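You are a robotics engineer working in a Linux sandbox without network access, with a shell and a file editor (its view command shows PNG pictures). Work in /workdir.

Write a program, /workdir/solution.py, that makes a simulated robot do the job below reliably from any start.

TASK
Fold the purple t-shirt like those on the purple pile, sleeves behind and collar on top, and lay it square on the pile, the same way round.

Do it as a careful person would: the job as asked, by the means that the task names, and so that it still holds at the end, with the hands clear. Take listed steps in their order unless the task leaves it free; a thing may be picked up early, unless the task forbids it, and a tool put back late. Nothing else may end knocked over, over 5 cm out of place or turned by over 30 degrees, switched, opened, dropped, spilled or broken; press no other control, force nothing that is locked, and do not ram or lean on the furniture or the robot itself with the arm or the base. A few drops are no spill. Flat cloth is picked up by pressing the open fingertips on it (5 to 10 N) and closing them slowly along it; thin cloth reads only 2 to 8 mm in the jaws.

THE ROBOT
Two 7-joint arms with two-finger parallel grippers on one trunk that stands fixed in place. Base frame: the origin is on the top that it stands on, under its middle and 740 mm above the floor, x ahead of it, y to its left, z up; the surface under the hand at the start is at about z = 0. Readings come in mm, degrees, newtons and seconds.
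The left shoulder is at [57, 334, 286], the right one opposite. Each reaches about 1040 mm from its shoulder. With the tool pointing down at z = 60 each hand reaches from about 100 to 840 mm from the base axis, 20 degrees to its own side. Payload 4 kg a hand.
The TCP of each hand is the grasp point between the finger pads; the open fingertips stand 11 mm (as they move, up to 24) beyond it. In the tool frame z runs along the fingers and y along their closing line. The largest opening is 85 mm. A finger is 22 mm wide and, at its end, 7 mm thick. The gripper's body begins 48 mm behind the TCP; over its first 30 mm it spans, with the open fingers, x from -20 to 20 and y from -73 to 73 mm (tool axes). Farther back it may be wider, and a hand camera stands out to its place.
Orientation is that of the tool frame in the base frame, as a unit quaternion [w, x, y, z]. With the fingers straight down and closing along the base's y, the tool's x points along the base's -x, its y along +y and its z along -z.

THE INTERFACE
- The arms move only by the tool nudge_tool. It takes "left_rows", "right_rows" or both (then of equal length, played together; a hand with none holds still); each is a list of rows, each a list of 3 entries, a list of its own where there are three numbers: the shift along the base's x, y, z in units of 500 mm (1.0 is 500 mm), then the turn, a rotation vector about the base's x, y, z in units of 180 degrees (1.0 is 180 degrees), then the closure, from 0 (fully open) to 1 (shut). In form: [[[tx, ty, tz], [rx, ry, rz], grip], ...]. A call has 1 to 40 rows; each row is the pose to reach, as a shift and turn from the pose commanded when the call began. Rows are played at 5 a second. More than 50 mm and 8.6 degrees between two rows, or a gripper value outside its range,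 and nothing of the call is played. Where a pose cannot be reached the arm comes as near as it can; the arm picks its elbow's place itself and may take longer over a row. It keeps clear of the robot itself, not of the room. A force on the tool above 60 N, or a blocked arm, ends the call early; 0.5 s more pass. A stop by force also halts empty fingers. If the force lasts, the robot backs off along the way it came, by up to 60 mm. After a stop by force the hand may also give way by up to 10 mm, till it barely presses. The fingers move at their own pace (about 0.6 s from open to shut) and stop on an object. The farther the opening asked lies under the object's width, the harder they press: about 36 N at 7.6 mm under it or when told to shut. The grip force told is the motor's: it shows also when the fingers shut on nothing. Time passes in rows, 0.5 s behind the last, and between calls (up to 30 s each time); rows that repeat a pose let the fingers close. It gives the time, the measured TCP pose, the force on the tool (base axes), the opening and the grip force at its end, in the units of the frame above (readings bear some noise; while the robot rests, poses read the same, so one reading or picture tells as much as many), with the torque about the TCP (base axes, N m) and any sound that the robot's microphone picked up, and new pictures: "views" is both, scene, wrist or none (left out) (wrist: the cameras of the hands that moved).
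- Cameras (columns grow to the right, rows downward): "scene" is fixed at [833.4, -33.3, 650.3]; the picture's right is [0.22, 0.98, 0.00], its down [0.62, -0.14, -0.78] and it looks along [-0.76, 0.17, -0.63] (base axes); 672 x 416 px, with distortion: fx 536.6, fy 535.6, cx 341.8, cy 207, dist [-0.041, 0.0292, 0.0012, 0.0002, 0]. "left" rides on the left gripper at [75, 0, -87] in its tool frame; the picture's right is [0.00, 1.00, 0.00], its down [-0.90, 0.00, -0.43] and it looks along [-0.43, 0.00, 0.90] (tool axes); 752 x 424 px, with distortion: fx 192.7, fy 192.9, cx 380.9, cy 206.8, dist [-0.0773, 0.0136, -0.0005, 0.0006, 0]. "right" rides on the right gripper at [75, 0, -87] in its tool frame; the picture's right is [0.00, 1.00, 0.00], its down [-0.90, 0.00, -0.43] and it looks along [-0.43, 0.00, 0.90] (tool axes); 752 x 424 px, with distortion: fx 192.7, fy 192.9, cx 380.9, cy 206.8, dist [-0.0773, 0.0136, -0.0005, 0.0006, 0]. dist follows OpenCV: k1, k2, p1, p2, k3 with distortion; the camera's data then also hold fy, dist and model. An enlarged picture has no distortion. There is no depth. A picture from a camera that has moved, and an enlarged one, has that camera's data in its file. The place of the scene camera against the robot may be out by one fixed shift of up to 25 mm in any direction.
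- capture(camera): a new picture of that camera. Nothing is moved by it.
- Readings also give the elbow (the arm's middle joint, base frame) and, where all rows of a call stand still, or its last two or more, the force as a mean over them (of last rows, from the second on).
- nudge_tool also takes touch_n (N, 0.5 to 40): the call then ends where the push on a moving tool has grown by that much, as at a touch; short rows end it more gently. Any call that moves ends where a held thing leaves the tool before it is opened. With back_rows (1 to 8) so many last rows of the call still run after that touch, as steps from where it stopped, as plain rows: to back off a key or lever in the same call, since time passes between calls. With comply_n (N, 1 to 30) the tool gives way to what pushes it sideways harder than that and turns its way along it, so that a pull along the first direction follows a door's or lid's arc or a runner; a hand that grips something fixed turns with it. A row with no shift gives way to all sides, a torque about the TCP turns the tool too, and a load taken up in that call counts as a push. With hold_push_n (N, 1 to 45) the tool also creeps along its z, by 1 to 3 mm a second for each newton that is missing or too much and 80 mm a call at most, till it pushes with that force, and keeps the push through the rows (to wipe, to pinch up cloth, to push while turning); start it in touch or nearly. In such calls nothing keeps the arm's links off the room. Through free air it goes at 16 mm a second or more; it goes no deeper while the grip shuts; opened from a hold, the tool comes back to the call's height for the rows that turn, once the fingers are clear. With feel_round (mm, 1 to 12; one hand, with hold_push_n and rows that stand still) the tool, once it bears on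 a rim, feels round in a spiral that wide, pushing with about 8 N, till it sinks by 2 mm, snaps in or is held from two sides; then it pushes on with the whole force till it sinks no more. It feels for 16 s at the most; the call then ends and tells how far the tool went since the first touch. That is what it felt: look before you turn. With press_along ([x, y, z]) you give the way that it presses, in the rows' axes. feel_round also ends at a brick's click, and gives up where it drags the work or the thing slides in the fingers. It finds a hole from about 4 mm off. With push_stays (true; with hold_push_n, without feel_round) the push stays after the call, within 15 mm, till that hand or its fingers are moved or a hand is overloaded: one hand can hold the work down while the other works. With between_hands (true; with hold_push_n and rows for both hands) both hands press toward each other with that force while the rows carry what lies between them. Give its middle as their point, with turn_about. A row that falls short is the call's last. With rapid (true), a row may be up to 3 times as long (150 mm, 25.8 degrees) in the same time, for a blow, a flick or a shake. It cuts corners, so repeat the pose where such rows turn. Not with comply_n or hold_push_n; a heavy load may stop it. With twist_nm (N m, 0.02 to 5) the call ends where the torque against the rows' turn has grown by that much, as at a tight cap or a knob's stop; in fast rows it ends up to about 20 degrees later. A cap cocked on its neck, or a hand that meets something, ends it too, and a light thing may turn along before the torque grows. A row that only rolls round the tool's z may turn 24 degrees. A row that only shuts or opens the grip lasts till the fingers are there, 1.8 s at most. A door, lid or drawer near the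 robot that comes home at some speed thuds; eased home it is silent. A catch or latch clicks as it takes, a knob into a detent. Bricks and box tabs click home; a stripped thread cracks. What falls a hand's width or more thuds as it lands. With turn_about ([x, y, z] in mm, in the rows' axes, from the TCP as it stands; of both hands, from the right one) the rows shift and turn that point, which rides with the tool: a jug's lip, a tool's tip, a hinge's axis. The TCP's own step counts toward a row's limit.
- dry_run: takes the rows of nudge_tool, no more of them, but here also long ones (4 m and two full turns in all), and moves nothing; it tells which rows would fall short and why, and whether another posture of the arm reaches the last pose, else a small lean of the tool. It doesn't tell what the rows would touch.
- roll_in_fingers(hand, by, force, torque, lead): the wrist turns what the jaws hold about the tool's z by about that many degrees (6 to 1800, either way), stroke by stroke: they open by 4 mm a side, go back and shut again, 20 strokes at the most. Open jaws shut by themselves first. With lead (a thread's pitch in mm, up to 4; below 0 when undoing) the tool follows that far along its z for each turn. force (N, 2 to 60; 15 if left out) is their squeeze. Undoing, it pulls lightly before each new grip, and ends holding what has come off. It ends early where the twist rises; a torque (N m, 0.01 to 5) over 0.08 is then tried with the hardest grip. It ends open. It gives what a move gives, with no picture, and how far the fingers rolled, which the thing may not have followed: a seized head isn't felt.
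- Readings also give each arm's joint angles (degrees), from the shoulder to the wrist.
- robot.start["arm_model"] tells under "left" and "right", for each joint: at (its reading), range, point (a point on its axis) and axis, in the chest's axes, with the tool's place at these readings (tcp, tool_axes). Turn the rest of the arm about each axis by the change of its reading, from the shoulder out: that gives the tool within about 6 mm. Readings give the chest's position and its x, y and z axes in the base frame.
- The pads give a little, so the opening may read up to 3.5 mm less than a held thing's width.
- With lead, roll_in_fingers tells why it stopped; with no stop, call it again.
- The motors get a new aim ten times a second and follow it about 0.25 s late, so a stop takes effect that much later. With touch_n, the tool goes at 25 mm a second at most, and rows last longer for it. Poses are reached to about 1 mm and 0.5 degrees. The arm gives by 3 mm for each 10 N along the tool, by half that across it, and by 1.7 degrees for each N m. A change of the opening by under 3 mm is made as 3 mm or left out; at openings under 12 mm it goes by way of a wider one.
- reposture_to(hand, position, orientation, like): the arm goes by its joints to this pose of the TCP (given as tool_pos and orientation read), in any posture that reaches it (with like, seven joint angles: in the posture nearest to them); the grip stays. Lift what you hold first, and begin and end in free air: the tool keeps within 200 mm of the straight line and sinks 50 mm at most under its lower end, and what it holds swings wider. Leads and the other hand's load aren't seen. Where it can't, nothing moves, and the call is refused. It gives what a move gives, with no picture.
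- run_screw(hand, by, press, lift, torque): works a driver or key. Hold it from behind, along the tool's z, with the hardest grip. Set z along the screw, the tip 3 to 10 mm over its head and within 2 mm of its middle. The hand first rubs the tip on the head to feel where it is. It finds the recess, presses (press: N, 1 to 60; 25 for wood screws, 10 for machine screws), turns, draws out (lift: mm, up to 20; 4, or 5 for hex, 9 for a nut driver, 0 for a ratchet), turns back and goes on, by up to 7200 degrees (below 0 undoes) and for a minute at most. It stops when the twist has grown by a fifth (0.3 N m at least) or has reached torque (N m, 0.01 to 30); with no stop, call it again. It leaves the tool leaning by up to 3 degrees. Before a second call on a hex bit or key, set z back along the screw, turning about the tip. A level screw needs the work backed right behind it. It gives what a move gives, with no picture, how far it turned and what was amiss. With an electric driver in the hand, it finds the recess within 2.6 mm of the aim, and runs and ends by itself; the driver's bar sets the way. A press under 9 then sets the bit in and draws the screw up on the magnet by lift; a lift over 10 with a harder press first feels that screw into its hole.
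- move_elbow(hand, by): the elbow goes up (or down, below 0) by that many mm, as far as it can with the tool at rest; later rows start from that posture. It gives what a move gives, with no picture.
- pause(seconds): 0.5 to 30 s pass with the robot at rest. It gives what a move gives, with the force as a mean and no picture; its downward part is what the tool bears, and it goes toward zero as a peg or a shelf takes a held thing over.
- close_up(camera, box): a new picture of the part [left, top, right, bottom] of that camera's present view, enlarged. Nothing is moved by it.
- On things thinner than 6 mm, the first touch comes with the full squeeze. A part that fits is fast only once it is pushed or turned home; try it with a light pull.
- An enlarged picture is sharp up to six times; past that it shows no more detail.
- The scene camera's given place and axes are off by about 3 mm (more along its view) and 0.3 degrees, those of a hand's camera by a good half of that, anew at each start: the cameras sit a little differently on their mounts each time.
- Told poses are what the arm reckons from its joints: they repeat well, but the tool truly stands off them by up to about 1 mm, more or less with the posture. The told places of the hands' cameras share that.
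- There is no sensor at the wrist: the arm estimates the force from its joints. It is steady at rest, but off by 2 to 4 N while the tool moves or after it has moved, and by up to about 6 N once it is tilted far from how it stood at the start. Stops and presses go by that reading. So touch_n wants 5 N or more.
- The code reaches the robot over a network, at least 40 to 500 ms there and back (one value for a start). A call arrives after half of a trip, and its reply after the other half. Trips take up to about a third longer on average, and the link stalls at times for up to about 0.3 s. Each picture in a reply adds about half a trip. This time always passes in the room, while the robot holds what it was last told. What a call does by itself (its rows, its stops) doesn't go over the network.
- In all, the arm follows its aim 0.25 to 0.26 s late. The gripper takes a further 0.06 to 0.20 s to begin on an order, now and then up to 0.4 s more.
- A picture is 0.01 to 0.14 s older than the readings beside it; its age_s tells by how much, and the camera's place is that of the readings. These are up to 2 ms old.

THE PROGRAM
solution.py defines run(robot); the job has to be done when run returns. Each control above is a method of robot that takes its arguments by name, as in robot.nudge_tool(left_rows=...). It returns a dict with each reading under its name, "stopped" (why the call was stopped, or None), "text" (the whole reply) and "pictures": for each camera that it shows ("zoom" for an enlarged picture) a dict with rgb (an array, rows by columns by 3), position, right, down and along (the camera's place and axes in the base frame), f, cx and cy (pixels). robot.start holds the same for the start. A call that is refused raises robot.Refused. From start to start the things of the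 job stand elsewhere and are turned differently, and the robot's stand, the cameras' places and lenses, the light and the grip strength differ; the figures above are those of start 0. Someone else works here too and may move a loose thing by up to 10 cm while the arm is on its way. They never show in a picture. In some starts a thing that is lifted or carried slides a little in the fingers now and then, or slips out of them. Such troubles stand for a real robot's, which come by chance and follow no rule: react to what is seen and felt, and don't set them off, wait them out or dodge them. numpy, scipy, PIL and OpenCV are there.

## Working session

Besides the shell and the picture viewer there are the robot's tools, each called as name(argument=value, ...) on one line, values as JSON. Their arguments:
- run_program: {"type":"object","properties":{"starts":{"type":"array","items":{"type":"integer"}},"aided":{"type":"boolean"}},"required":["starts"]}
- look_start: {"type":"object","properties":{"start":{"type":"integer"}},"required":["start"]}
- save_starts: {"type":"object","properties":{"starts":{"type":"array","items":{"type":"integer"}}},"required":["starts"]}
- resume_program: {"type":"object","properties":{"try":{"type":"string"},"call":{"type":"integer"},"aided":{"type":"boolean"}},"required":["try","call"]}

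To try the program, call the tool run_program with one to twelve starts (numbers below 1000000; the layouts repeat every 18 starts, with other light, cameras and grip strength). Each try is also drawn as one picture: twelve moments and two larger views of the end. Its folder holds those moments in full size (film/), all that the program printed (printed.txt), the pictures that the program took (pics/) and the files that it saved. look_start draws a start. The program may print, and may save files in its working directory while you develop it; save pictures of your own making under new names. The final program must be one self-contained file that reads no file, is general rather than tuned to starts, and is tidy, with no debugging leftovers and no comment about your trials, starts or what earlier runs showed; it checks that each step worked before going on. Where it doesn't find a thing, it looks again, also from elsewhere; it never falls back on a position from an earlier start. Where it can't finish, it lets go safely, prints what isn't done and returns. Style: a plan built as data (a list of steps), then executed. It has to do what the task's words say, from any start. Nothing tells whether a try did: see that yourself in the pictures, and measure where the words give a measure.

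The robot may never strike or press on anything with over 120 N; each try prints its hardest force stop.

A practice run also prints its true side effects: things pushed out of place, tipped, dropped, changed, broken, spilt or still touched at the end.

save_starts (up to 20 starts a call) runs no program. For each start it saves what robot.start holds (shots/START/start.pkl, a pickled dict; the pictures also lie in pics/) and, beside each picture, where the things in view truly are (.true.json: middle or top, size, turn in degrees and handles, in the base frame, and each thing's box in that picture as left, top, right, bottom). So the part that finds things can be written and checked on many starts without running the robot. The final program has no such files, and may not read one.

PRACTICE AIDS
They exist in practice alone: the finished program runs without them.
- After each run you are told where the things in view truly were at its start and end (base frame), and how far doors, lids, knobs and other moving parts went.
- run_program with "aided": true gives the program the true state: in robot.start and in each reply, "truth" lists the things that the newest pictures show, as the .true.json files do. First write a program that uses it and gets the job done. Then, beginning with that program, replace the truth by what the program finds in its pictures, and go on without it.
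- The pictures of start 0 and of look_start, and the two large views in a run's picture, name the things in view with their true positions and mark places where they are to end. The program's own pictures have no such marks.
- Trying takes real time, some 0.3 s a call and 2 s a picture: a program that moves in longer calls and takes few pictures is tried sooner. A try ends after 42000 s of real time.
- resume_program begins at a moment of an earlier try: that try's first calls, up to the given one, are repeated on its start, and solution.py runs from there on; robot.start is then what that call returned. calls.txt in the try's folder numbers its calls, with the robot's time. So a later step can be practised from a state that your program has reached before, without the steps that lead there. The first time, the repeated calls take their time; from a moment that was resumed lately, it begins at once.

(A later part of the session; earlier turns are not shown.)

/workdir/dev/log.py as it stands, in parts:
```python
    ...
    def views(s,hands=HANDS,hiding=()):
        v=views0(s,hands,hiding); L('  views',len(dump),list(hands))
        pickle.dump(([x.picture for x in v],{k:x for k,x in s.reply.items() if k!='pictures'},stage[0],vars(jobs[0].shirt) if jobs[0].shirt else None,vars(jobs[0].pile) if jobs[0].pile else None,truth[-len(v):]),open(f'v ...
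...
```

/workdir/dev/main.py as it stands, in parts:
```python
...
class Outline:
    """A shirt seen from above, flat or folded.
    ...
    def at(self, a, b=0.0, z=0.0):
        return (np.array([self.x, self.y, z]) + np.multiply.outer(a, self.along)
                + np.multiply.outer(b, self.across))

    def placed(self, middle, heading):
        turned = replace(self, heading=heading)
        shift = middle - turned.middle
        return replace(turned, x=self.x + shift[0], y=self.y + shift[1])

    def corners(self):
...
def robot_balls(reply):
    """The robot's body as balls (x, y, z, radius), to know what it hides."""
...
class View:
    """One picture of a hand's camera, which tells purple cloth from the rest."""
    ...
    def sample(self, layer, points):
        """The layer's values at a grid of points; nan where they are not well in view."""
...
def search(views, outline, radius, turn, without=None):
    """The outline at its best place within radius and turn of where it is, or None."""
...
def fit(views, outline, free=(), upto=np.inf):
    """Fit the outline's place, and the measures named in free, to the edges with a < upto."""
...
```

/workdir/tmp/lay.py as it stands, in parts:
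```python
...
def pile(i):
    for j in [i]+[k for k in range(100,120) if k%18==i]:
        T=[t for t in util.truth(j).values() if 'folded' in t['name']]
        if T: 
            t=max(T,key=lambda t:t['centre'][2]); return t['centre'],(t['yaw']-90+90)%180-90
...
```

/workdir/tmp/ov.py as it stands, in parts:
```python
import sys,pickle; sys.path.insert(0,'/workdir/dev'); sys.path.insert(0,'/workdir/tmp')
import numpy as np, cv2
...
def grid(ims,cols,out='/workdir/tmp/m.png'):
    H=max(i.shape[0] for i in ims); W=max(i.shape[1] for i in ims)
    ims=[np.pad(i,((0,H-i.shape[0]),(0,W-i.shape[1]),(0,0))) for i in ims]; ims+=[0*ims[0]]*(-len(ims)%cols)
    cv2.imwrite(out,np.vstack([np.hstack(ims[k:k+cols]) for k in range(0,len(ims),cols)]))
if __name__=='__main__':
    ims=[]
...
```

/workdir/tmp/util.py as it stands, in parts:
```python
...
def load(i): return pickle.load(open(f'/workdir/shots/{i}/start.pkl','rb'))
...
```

View /workdir/runs/009_start33/film.png

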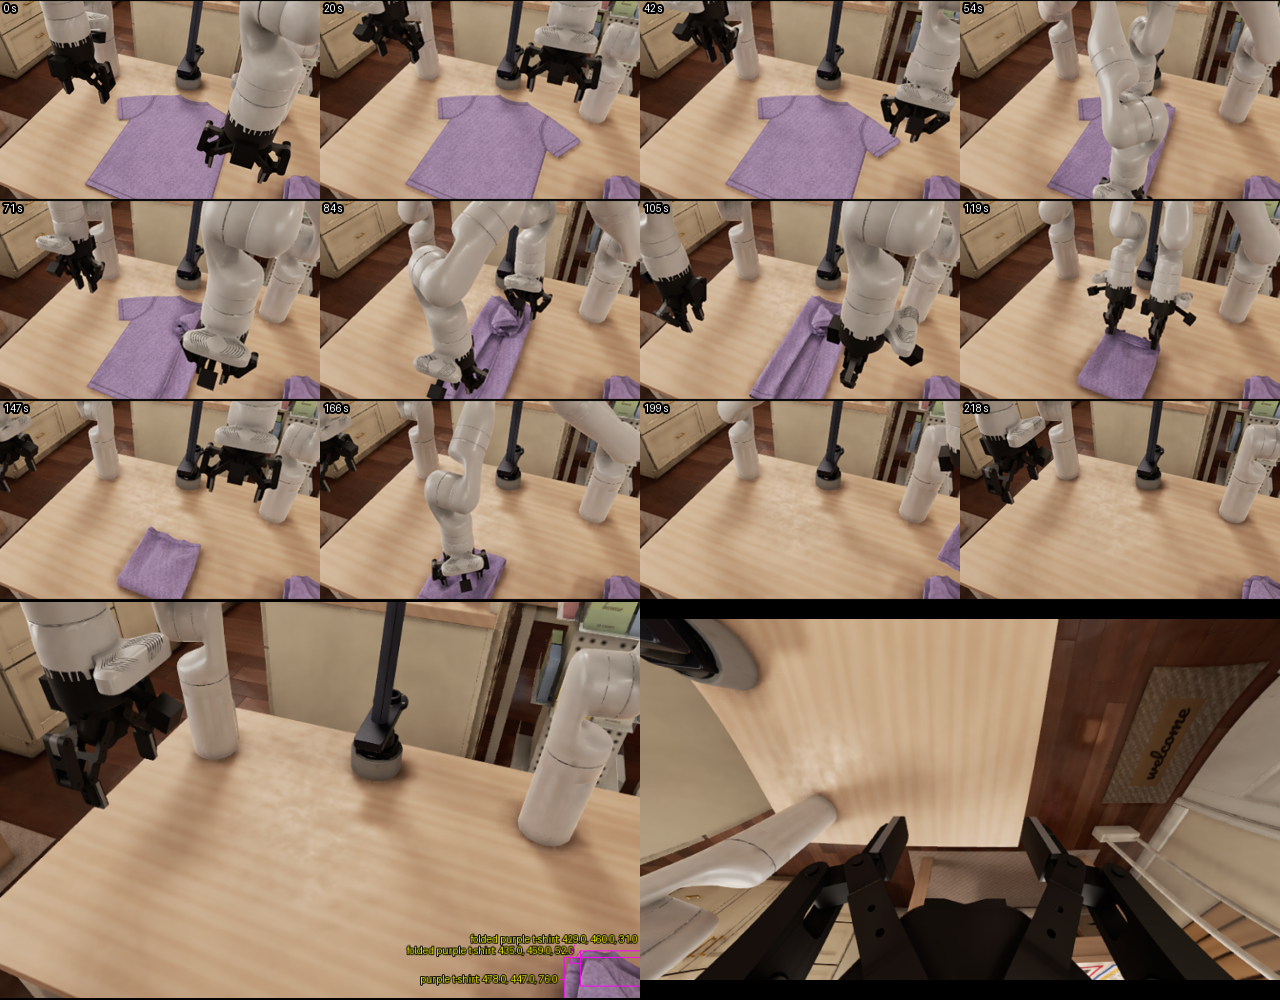

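```bash
cd /workdir; ls runs/009_start33; cat runs/009_start33/log.txt | cut -c1-260
```

```text
calls.txt
film
film.png
log.txt
pics
printed.txt
solution.py
v00.pkl
v01.pkl
v02.pkl
v03.pkl
v04.pkl
v05.pkl
v06.pkl
v07.pkl
v08.pkl
v09.pkl
v10.pkl
v11.pkl
v12.pkl
0 find_shirt
4   play 3  t 1.2 late 0.6  l [493, 228, 211, 0, 0, 0, 85] err [0.0, 0.0, -0.1] op 85.3 F [0, 0, 0] r [444, -190, 246, 0, 0, 0, 85] err [-0.3, -0.3, -0.3] op 85.3 F [0, 1, 0]
68   play 5  t 21.4 late 0.5  l [300, 140, 400, 180, 0, 0, 85] err [-0.3, 0.4, 0.8] op 85.3 F [0, 1, -1] r [300, -140, 400, -180, 0, 0, 85] err [-0.5, -0.8, 0.2] op 85.3 F [-1, -1, -1]
73   views 0 ['left', 'right']
73   => shirt x=87.3 y=49.1 heading=-1.8 length=451.6 height=2.0 | pile None
73 find_pile
74   => shirt x=87.3 y=49.1 heading=-1.8 length=451.6 height=2.0 | pile x=325.7 y=483.8 heading=-5.0 length=227.5 left=90.0 right=90.0 height=40.0
74 measure_pile
79   play 5  t 23.6 late 1.2  l [360, 190, 280, 180, 0, 0, 85] err [-0.4, 0.1, 0.0] op 85.3 F [1, 2, 0]
99   play 2  t 30.0 late 0.6  l [414, 367, 300, 120, 0, 0, 85] err [0.2, 0.0, 0.3] op 85.3 F [1, 1, 0]
102   views 1 ['left']
105   play 2  t 31.1 late 0.7  l [414, 367, 280, 120, 0, 0, 85] err [0.1, 0.0, -0.2] op 85.3 F [1, 1, 1]
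113   play 2  t 33.9 late 0.5  l [414, 517, 300, 120, 0, 0, 85] err [0.1, 0.1, 0.3] op 85.3 F [0, 0, 0]
115   views 2 ['left']
116   => shirt x=87.3 y=49.1 heading=-1.8 length=451.6 height=2.0 | pile x=329.0 y=472.4 heading=-6.0 length=219.2 left=84.5 right=91.6 height=59.0
116 fold_side('left',)
124   play 5  t 36.5 late 1.6  l [414, 517, 280, 120, 0, 0, 34] err [0.3, -0.1, 0.6] op 33.9 F [0, 0, 2] r [360, -190, 280, -180, 0, 0, 34] err [-0.3, -0.7, -0.1] op 33.9 F [-1, 0, 0]
155   play 11  t 46.8 late 0.8  l [250, 275, 47, 178, 4, 9, 34] err [-0.9, 0.1, -0.4] op 33.9 F [1, 1, 1] r [522, 192, 45, -182, 4, -1, 34] err [0.3, 0.4, 1.1] op 33.9 F [-1, 0, 1]
159   views 3 ['left', 'right']
177   play 1  t 47.9 late 0.9  l [250, 273, 5, 178, 4, 11, 34] err [0.0, -0.0, -0.7] op 33.9 F [2, 0, 1] r [522, 191, 3, -182, 4, 0, 34] err [0.8, 1.6, 3.5] op 33.9 F [-1, -1, 1]
327   play 8 {'hold_push_n': 8} t 50.1 late 0.6  l [249, 258, 5, 178, 4, 11, 0] err [-1.0, 0.4, -2.1] op 1.7 F [1, 2, 7] r [522, 177, 6, -182, 4, 0, 0] err [-0.1, 1.4, -4.6] op 4.1 F [0, 3, 7]
495   play 8  t 52.3 late 0.6  l [245, 117, 92, 178, 4, 0, 0] err [-0.0, -0.8, -1.6] op 1.7 F [0, 0, 2] r [520, 124, 38, -182, 4, 0, 0] err [-1.1, -3.4, -5.6] op 4.1 F [-1, 0, 0]
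614   play 6  t 54.1 late 0.6  l [242, 28, 12, 178, 4, 0, 0] err [-0.0, -0.4, -1.3] op 1.7 F [2, 0, 1] r [519, 93, 12, -182, 4, 0, 0] err [0.5, -0.1, -0.6] op 4.1 F [0, 0, 4]
727   play 7  t 56.9 late 1.4  l [240, -28, 80, 178, 4, 0, 28] err [-0.3, 0.1, -0.9] op 27.5 F [1, 0, 2] r [517, 37, 80, -182, 4, 0, 28] err [0.1, -0.3, -1.8] op 27.5 F [-1, 0, 0]
727   => shirt x=87.3 y=49.1 heading=-1.8 length=451.6 left=95.0 height=4.0 | pile x=329.0 y=472.4 heading=-6.0 length=219.2 left=84.5 right=91.6 height=59.0
727 check_side('left',)
736   play 8  t 59.8 late 1.3  l [360, 190, 190, 178, 0, 0, 85] err [-0.2, -0.0, -1.5] op 84.7 F [0, 0, 0] r [500, -190, 190, -182, 0, 0, 85] err [0.7, 0.1, -1.7] op 85.3 F [0, 0, -2]
752   play 5  t 64.7 late 0.6  l [283, 140, 400, 180, 0, 0, 85] err [-0.7, -0.6, -0.2] op 84.7 F [0, 1, 0] r [283, -140, 400, -180, 0, 0, 85] err [-0.3, -0.2, 0.3] op 85.3 F [1, -1, 0]
756   views 4 ['left', 'right']
757   => shirt x=90.4 y=55.3 heading=-1.3 length=451.6 left=90.8 height=4.0 | pile x=329.0 y=472.4 heading=-6.0 length=219.2 left=84.5 right=91.6 height=59.0
757 fold_side('right',)
765   play 5  t 67.5 late 1.8  r [360, -190, 280, -180, 0, 0, 34] err [0.3, -0.3, 0.1] op 33.9 F [-3, 0, 2] l [360, 190, 280, 180, 0, 0, 34] err [-0.5, -0.9, -0.4] op 34.5 F [0, 0, 1]
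783   play 10  t 73.6 late 0.8  r [240, -179, 46, -181, -4, 5, 34] err [-0.5, -0.3, 0.3] op 33.9 F [0, 0, 2] l [516, -112, 45, 179, -4, 0, 34] err [-0.3, 0.2, -0.1] op 34.5 F [0, 0, 0]
787   views 5 ['right', 'left']
806   play 1  t 74.8 late 1.0  r [240, -182, 5, -181, -4, 8, 34] err [-0.7, -0.1, 0.1] op 33.9 F [-1, 0, 1] l [516, -111, 3, 179, -4, 0, 34] err [-0.7, 0.8, -0.1] op 34.5 F [0, 1, 0]
909   play 8 {'hold_push_n': 8} t 77.0 late 0.6  r [240, -167, 5, -181, -4, 8, 0] err [-0.8, 0.6, -2.0] op 1.7 F [0, -4, 7] l [517, -96, 3, 179, -4, 0, 0] err [0.2, -2.0, -0.8] op 2.9 F [2, -2, 7]
1082   play 8  t 80.0 late 1.4  r [244, -20, 99, -182, -4, 0, 0] err [0.2, -0.5, -2.1] op 1.7 F [-1, 0, 1] l [518, -44, 39, 179, -4, 0, 0] err [-0.5, 2.3, -4.7] op 2.9 F [0, 0, 1]
1186   play 6  t 81.7 late 0.5  r [246, 72, 18, -182, -4, 0, 0] err [0.5, -0.8, -2.3] op 1.7 F [-2, -1, 2] l [519, -11, 12, 179, -4, 0, 0] err [0.2, 1.0, -0.1] op 2.9 F [1, 0, 2]
1296   play 7  t 84.5 late 1.4  r [247, 128, 86, -182, -4, 0, 28] err [-0.3, -0.3, 0.6] op 27.5 F [-2, -1, 0] l [520, 45, 80, 179, -4, 0, 28] err [-0.1, 0.2, -1.3] op 28.4 F [1, -1, 1]
1296   => shirt x=90.4 y=55.3 heading=-1.3 length=451.6 left=90.8 right=95.0 height=4.0 | pile x=329.0 y=472.4 heading=-6.0 length=219.2 left=84.5 right=91.6 height=59.0
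1296 check_side('right',)
1305   play 9  t 87.0 late 0.7  l [500, 190, 190, 179, 0, 0, 85] err [0.1, 0.8, -1.3] op 85.3 F [1, 0, 2] r [360, -190, 190, -182, 0, 0, 85] err [-1.0, -0.2, 0.6] op 85.3 F [-2, 2, 0]
1323   play 5  t 92.8 late 0.5  l [286, 140, 400, 180, 0, 0, 85] err [-0.4, 0.7, -0.4] op 85.3 F [-1, 1, 0] r [286, -140, 400, -180, 0, 0, 85] err [-0.2, -0.0, 0.5] op 85.3 F [-2, -1, 0]
1327   views 6 ['left', 'right']
1327   => shirt x=96.0 y=52.1 heading=-2.2 length=451.6 left=95.0 right=85.3 height=4.0 | pile x=329.0 y=472.4 heading=-6.0 length=219.2 left=84.5 right=91.6 height=59.0
1327 fold_in_half
1335   play 5  t 95.5 late 1.7  l [360, 190, 280, 180, 0, 0, 34] err [-0.6, 0.8, 0.0] op 33.9 F [1, 0, 1] r [360, -190, 280, -180, 0, 0, 34] err [-0.1, 1.8, 0.2] op 33.9 F [-2, -1, 0]
1368   play 7  t 107.4 late 0.7  l [539, 110, 46, 268, -6, 0, 34] err [-0.2, -0.3, -0.2] op 33.9 F [2, 0, 0] r [534, -30, 46, -272, 6, 0, 34] err [-0.8, -0.0, -0.1] op 33.9 F [0, 0, 0]
1372   views 7 ['left', 'right']
1396   play 1  t 108.7 late 1.1  l [529, 110, 4, 268, -6, 0, 34] err [-0.4, 0.4, 0.3] op 33.9 F [0, 0, 1] r [525, -30, 4, -272, 6, 0, 34] err [0.4, -0.4, 0.2] op 33.9 F [-1, 1, -1]
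1495   play 8 {'hold_push_n': 8} t 110.8 late 0.5  l [514, 111, 4, 268, -6, 0, 0] err [2.6, -0.5, -0.6] op 4.1 F [3, 0, 8] r [510, -29, 4, -272, 6, 0, 0] err [1.6, 0.4, -0.9] op 4.1 F [2, -1, 7]
1563   play 7  t 112.8 late 0.6  l [698, 104, 30, 268, 0, 0, 0] err [-3.3, 1.3, -5.4] op 4.1 F [0, -1, 1] r [692, -36, 30, -272, 0, 0, 0] err [-2.2, -0.7, -5.6] op 4.1 F [-1, 0, 1]
1686   play 9  t 116.0 late 1.4  l [498, 111, 162, 268, 10, 0, 0] err [0.9, -0.2, 0.5] op 4.1 F [0, 0, 0] r [492, -28, 162, -272, -10, 0, 0] err [-0.6, 0.1, 0.7] op 4.1 F [-1, 0, 0]
1697   views 8 ['left', 'right']
1808   play 9  t 118.7 late 0.9  l [324, 118, 24, 267, 22, -2, 0] err [1.4, -0.5, 0.9] op 4.1 F [0, 0, 1] r [317, -22, 24, -273, -22, 0, 0] err [-0.5, 0.1, 1.0] op 4.1 F [-2, 0, 0]
1876   play 1  t 120.0 late 1.1  l [324, 118, 27, 267, 22, -1, 16] err [1.0, -0.8, 0.4] op 15.9 F [0, 0, 1] r [317, -22, 27, -273, -22, 0, 16] err [-0.1, 0.1, 0.4] op 15.9 F [-3, 0, -1]
1941   play 4  t 121.4 late 0.6  l [284, 119, 72, 267, 10, 0, 28] err [1.0, 0.6, 0.2] op 28.1 F [0, -1, 0] r [277, -20, 72, -273, -10, 0, 28] err [-0.6, 0.7, 0.6] op 28.1 F [-1, -1, -1]
1952   play 6  t 124.0 late 1.4  l [360, 190, 190, 267, 0, 0, 85] err [0.3, -0.1, 0.6] op 85.3 F [1, 0, 0] r [360, -190, 190, -273, 0, 0, 85] err [-0.3, 0.5, 1.2] op 85.3 F [-2, -1, 0]
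2009   play 2  t 141.0 late 0.5  l [420, 190, 240, 180, 0, 0, 85] err [-0.7, 0.6, -0.4] op 85.3 F [0, 0, 0] r [430, -340, 220, -90, 0, 0, 85] err [0.2, -0.3, 0.2] op 85.3 F [-3, 0, 0]
2009   => shirt x=284.5 y=44.5 heading=-2.7 length=219.2 left=95.0 right=85.3 height=10.0 | pile x=329.0 y=472.4 heading=-6.0 length=219.2 left=84.5 right=91.6 height=59.0
2009 check_packet
2012   play 2  t 142.0 late 0.6  l [420, 190, 240, 180, 0, 0, 85] err [-0.7, 0.5, -0.5] op 85.3 F [0, 0, 0]
2021   play 5  t 144.9 late 0.7  l [344, 44, 310, 180, 0, 0, 85] err [0.1, -0.1, 0.1] op 85.3 F [0, 0, 1]
2023   views 9 ['left']
2023   => shirt x=281.9 y=49.8 heading=-1.6 length=226.4 left=92.5 right=90.7 height=10.0 | pile x=329.0 y=472.4 heading=-6.0 length=219.2 left=84.5 right=91.6 height=59.0
2023 turn_round
2031   play 5  t 147.5 late 1.6  l [360, 190, 280, 180, 0, 0, 85] err [0.9, -0.5, 0.4] op 85.3 F [0, 0, 1]
2112   play 6  t 158.4 late 1.3  l [395, 48, 6, 28, 0, 0, 85] err [0.5, 0.1, 0.2] op 85.3 F [1, -1, 1]
2182   play 5 {'hold_push_n': 8} t 160.0 late 0.6  l [395, 48, 6, 28, 0, 0, 85] err [0.2, 0.8, -8.5] op 85.3 F [0, 1, 3]
2325   play 12 {'hold_push_n': 8} t 163.0 late 0.6  l [429, 30, -2, 122, 0, 0, 85] err [1.6, -0.3, -2.1] op 86.1 F [-1, 0, 7]
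2480   play 12 {'hold_push_n': 8} t 166.0 late 0.6  l [464, 11, -5, 215, 0, 0, 85] err [0.1, 1.2, -0.6] op 86.1 F [0, 1, 8]
2521   play 2  t 167.0 late 0.6  l [464, 12, 75, 215, 0, 0, 85] err [-1.0, -0.6, -4.1] op 85.3 F [0, 1, 1]
2521   => shirt x=575.2 y=10.9 heading=180.0 length=226.4 left=92.5 right=90.7 height=10.0 | pile x=329.0 y=472.4 heading=-6.0 length=219.2 left=84.5 right=91.6 height=59.0
2521 check_turn
2532   play 6  t 169.5 late 1.3  l [463, 190, 190, 215, 0, 0, 85] err [-0.8, -1.7, -0.4] op 85.3 F [0, 0, 2]
2546   play 6  t 175.4 late 0.7  l [412, 10, 310, 180, 0, 0, 85] err [0.1, -0.8, 0.1] op 85.3 F [1, -1, 1]
2548   views 10 ['left']
2548   => shirt x=583.5 y=12.6 heading=177.8 length=226.4 left=92.5 right=90.7 height=10.0 | pile x=329.0 y=472.4 heading=-6.0 length=219.2 left=84.5 right=91.6 height=59.0
2548 lay_on_pile
2554   play 6  t 178.1 late 1.5  l [412, 190, 280, 180, 0, 0, 42] err [0.9, -0.8, -0.2] op 42.0 F [1, 1, 2] r [430, -340, 220, -90, 0, 0, 42] err [-0.4, -1.6, -0.3] op 42.0 F [-2, 0, 0]
2582   play 6  t 188.1 late 0.6  l [376, 96, 50, 268, 10, 0, 42] err [-0.2, -0.3, -0.5] op 42.0 F [0, 1, 1] r [370, -56, 53, -92, 10, -14, 42] err [0.2, -0.5, 0.3] op 42.0 F [-2, 0, 0]
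2585   views 11 ['left', 'right']
2603   play 1  t 189.2 late 0.9  l [372, 96, 8, 268, 10, 0, 42] err [0.4, -0.2, 0.1] op 42.0 F [0, 0, 2] r [371, -56, 11, -92, 10, -14, 42] err [-0.2, -0.0, 0.2] op 42.0 F [-2, 0, 1]
2744   play 8 {'hold_push_n': 9} t 191.4 late 0.6  l [391, 95, 8, 268, 10, 0, 0] err [0.7, -1.5, -1.4] op 7.5 F [-2, -1, 7] r [390, -57, 11, -92, 10, -14, 0] err [0.5, 2.2, -3.7] op 7.5 F [-5, 0, 6]
2924   play 11  t 194.2 late 0.6  l [493, 91, 264, 268, 0, 0, 0] err [-0.2, 1.3, -2.5] op 7.5 F [-1, 0, 1] r [487, -61, 264, -92, 0, -14, 0] err [0.4, -0.6, -2.4] op 7.5 F [-1, 0, 0]
3139   play 18  t 198.6 late 0.8  l [317, 547, 286, 264, -15, 0, 0] err [-0.3, -0.0, -0.5] op 7.2 F [0, 0, 0] r [301, 395, 286, -96, -13, -24, 0] err [-0.7, -0.3, -0.2] op 7.5 F [0, 0, -2]
3417   play 13  t 201.8 late 0.6  l [547, 522, 83, 264, -34, -1, 0] err [0.6, -0.8, -0.3] op 7.2 F [1, -2, 2] r [531, 371, 83, -96, -24, -43, 0] err [-0.1, 0.3, 0.3] op 7.5 F [0, 2, 0]
3517   play 1  t 203.1 late 1.1  l [547, 522, 85, 264, -34, -1, 20] err [-0.1, 0.4, -0.0] op 20.3 F [0, 0, 2] r [531, 371, 85, -96, -24, -43, 20] err [-0.0, -0.7, 0.1] op 20.3 F [0, -1, -2]
3625   play 4  t 205.3 late 1.4  l [592, 517, 139, 264, -29, -11, 36] err [-0.8, 0.4, -1.2] op 36.5 F [1, 0, 2] r [576, 366, 139, -96, -19, -48, 36] err [0.2, -0.0, -0.0] op 36.5 F [0, 0, 0]
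3642   play 14  t 209.4 late 1.3  r [500, -190, 190, -96, 0, 0, 85] err [0.3, -0.2, 0.2] op 85.3 F [-1, -1, 2]
3655   play 2  t 212.3 late 0.5  r [450, -180, 250, -90, 0, 0, 85] err [-0.4, -0.2, 0.8] op 85.3 F [0, -2, 0]
3655   => shirt x=320.1 y=470.7 heading=-6.0 length=236.4 left=90.7 right=92.5 height=77.0 | pile x=329.0 y=472.4 heading=-6.0 length=219.2 left=84.5 right=91.6 height=59.0
3655 check_laid
3663   play 6  t 214.2 late 0.7  l [500, 517, 190, 264, 0, 0, 85] err [-0.1, 0.3, -1.7] op 85.3 F [0, 0, 1]
3682   play 3  t 217.9 late 0.5  l [438, 407, 360, 270, 0, 0, 85] err [0.3, 0.0, 0.6] op 85.3 F [0, 1, 0]
3684   views 12 ['left']
3684   => shirt x=327.8 y=465.6 heading=-5.6 length=240.2 left=90.2 right=89.9 height=77.0 | pile x=329.0 y=472.4 heading=-6.0 length=219.2 left=84.5 right=91.6 height=59.0
```

```bash
cd /workdir && cat > tmp/st.py <<'E'
"""st.py RUN STAGE COLS [starts] : top views of the last views taken in a stage"""
import sys,pickle,glob,re; sys.path.insert(0,'/workdir/dev'); sys.path.insert(0,'/workdir/tmp')
import numpy as np, cv2, main as M, lay
from dataclasses import replace
from ov import grid
def entries(d): return [pickle.load(open(f,'rb')) for f in sorted(glob.glob(d+'/v[0-9]*.pkl'))]
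def mk(e): b=M.robot_balls(e[1]); return [M.View(p,b) for p in e[0]]
def top(views,o,ext,s,z=None):
    a,b=np.meshgrid(np.arange(ext[0],ext[1],s),np.arange(ext[2],ext[3],s),indexing='ij'); P=o.at(a,b,o.height if z is None else z)
    im=np.zeros(a.shape+(3,))
    for v in views[::-1]:
        c=np.stack([v.sample(v.picture['rgb'][...,k].astype('f4'),P) for k in (2,1,0)],-1); im=np.where(np.isfinite(c),c,im)
    return im.astype('u1').copy()
def poly(im,C,ext,s,col=(0,255,0)):
    C=np.array(C,float); cv2.polylines(im,[(np.stack([C[:,1]-ext[2],C[:,0]-ext[0]],1)/s*16).astype('i4')],True,col,1,cv2.LINE_AA,4)
def truebox(start):
    c,py=lay.pile(start%18); return M.Outline(length=229,left=94.5,right=94.5,height=74).placed(np.array([c[0],c[1],0]),py)
if __name__=='__main__':
    run,stage,cols=sys.argv[1],sys.argv[2],int(sys.argv[3]); ims=[]
    ds=[f'/workdir/runs/{run}_start{s}' for s in sys.argv[4:]] or sorted(glob.glob(f'/workdir/runs/{run}_start*'))
    for d in ds:
        n=int(d.split('start')[-1]); E=[e for e in entries(d) if re.search(stage,e[2])]
        if not E: continue
        e=E[-1]; v=mk(e); o=M.Outline(**e[3])
        if 'laid' in stage:
            o=truebox(n); ext=(-45,285,-140,140); s=0.8 if cols>3 else 0.6; im=top(v,o,ext,s); poly(im,[(0,94.5),(229,94.5),(229,-94.5),(0,-94.5)],ext,s)
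        elif 'side' in stage:
            ext=(-30,490,-170,150); s=1.1 if cols>3 else 0.75; im=top(v,o,ext,s)
        else:
            o=M.search(v,o,130,30) or o; o=M.fit(v,o,('length','left','right')); ext=(-45,265,-140,140); s=0.8 if cols>3 else 0.6; im=top(v,o,ext,s); poly(im,o.corners(),ext,s)
        cv2.putText(im,str(n),(5,18),0,0.55,(0,0,255),1); ims.append(im)
    grid(ims,cols)
E
python tmp/st.py 009 laid 4
```

```text
(no output)
```

View /workdir/tmp/m.png

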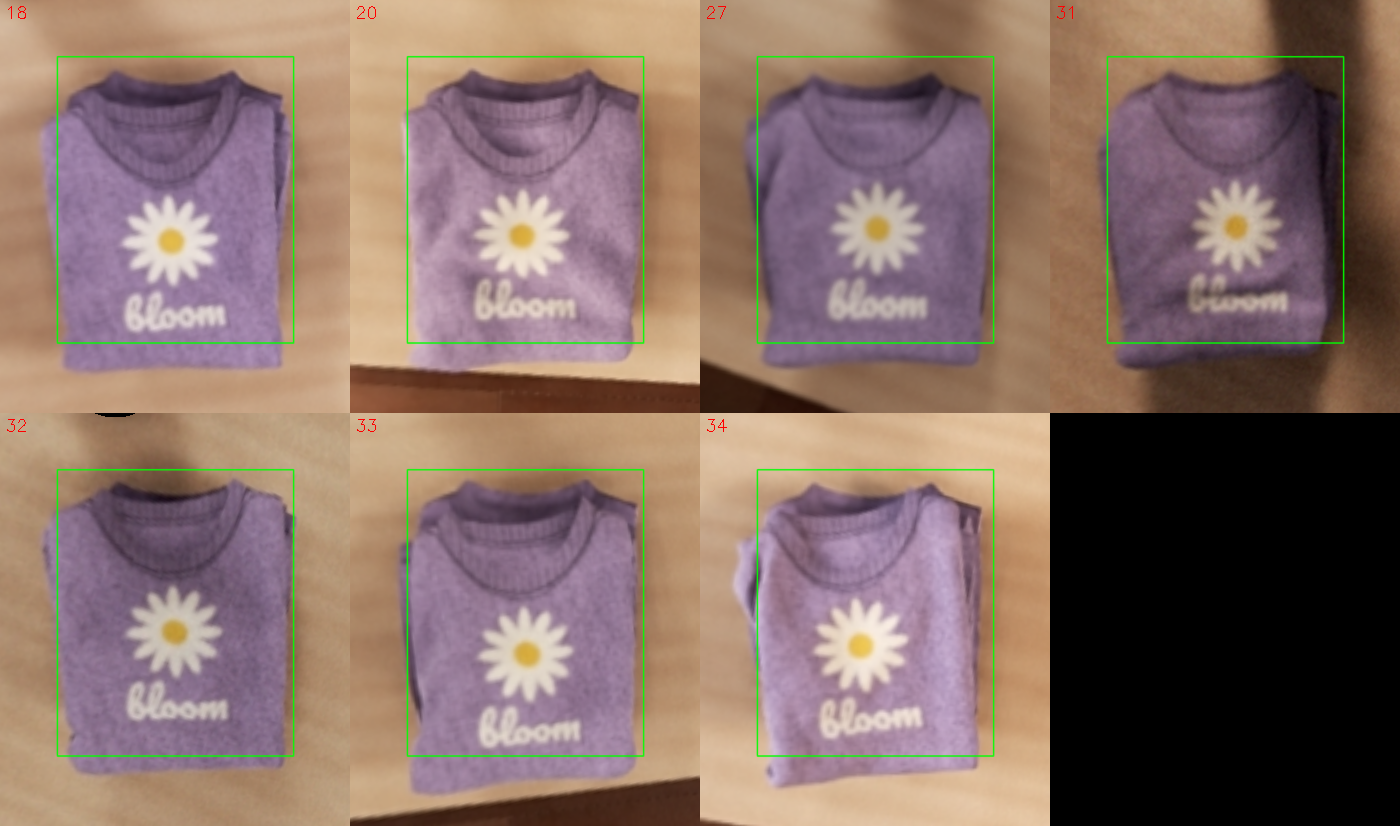

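```bash
cd /workdir && python tmp/st.py 009 "check_side\('right" 6 && cp tmp/m.png tmp/m1.png && python tmp/st.py 009 check_packet 4
```

```text
(no output)
```

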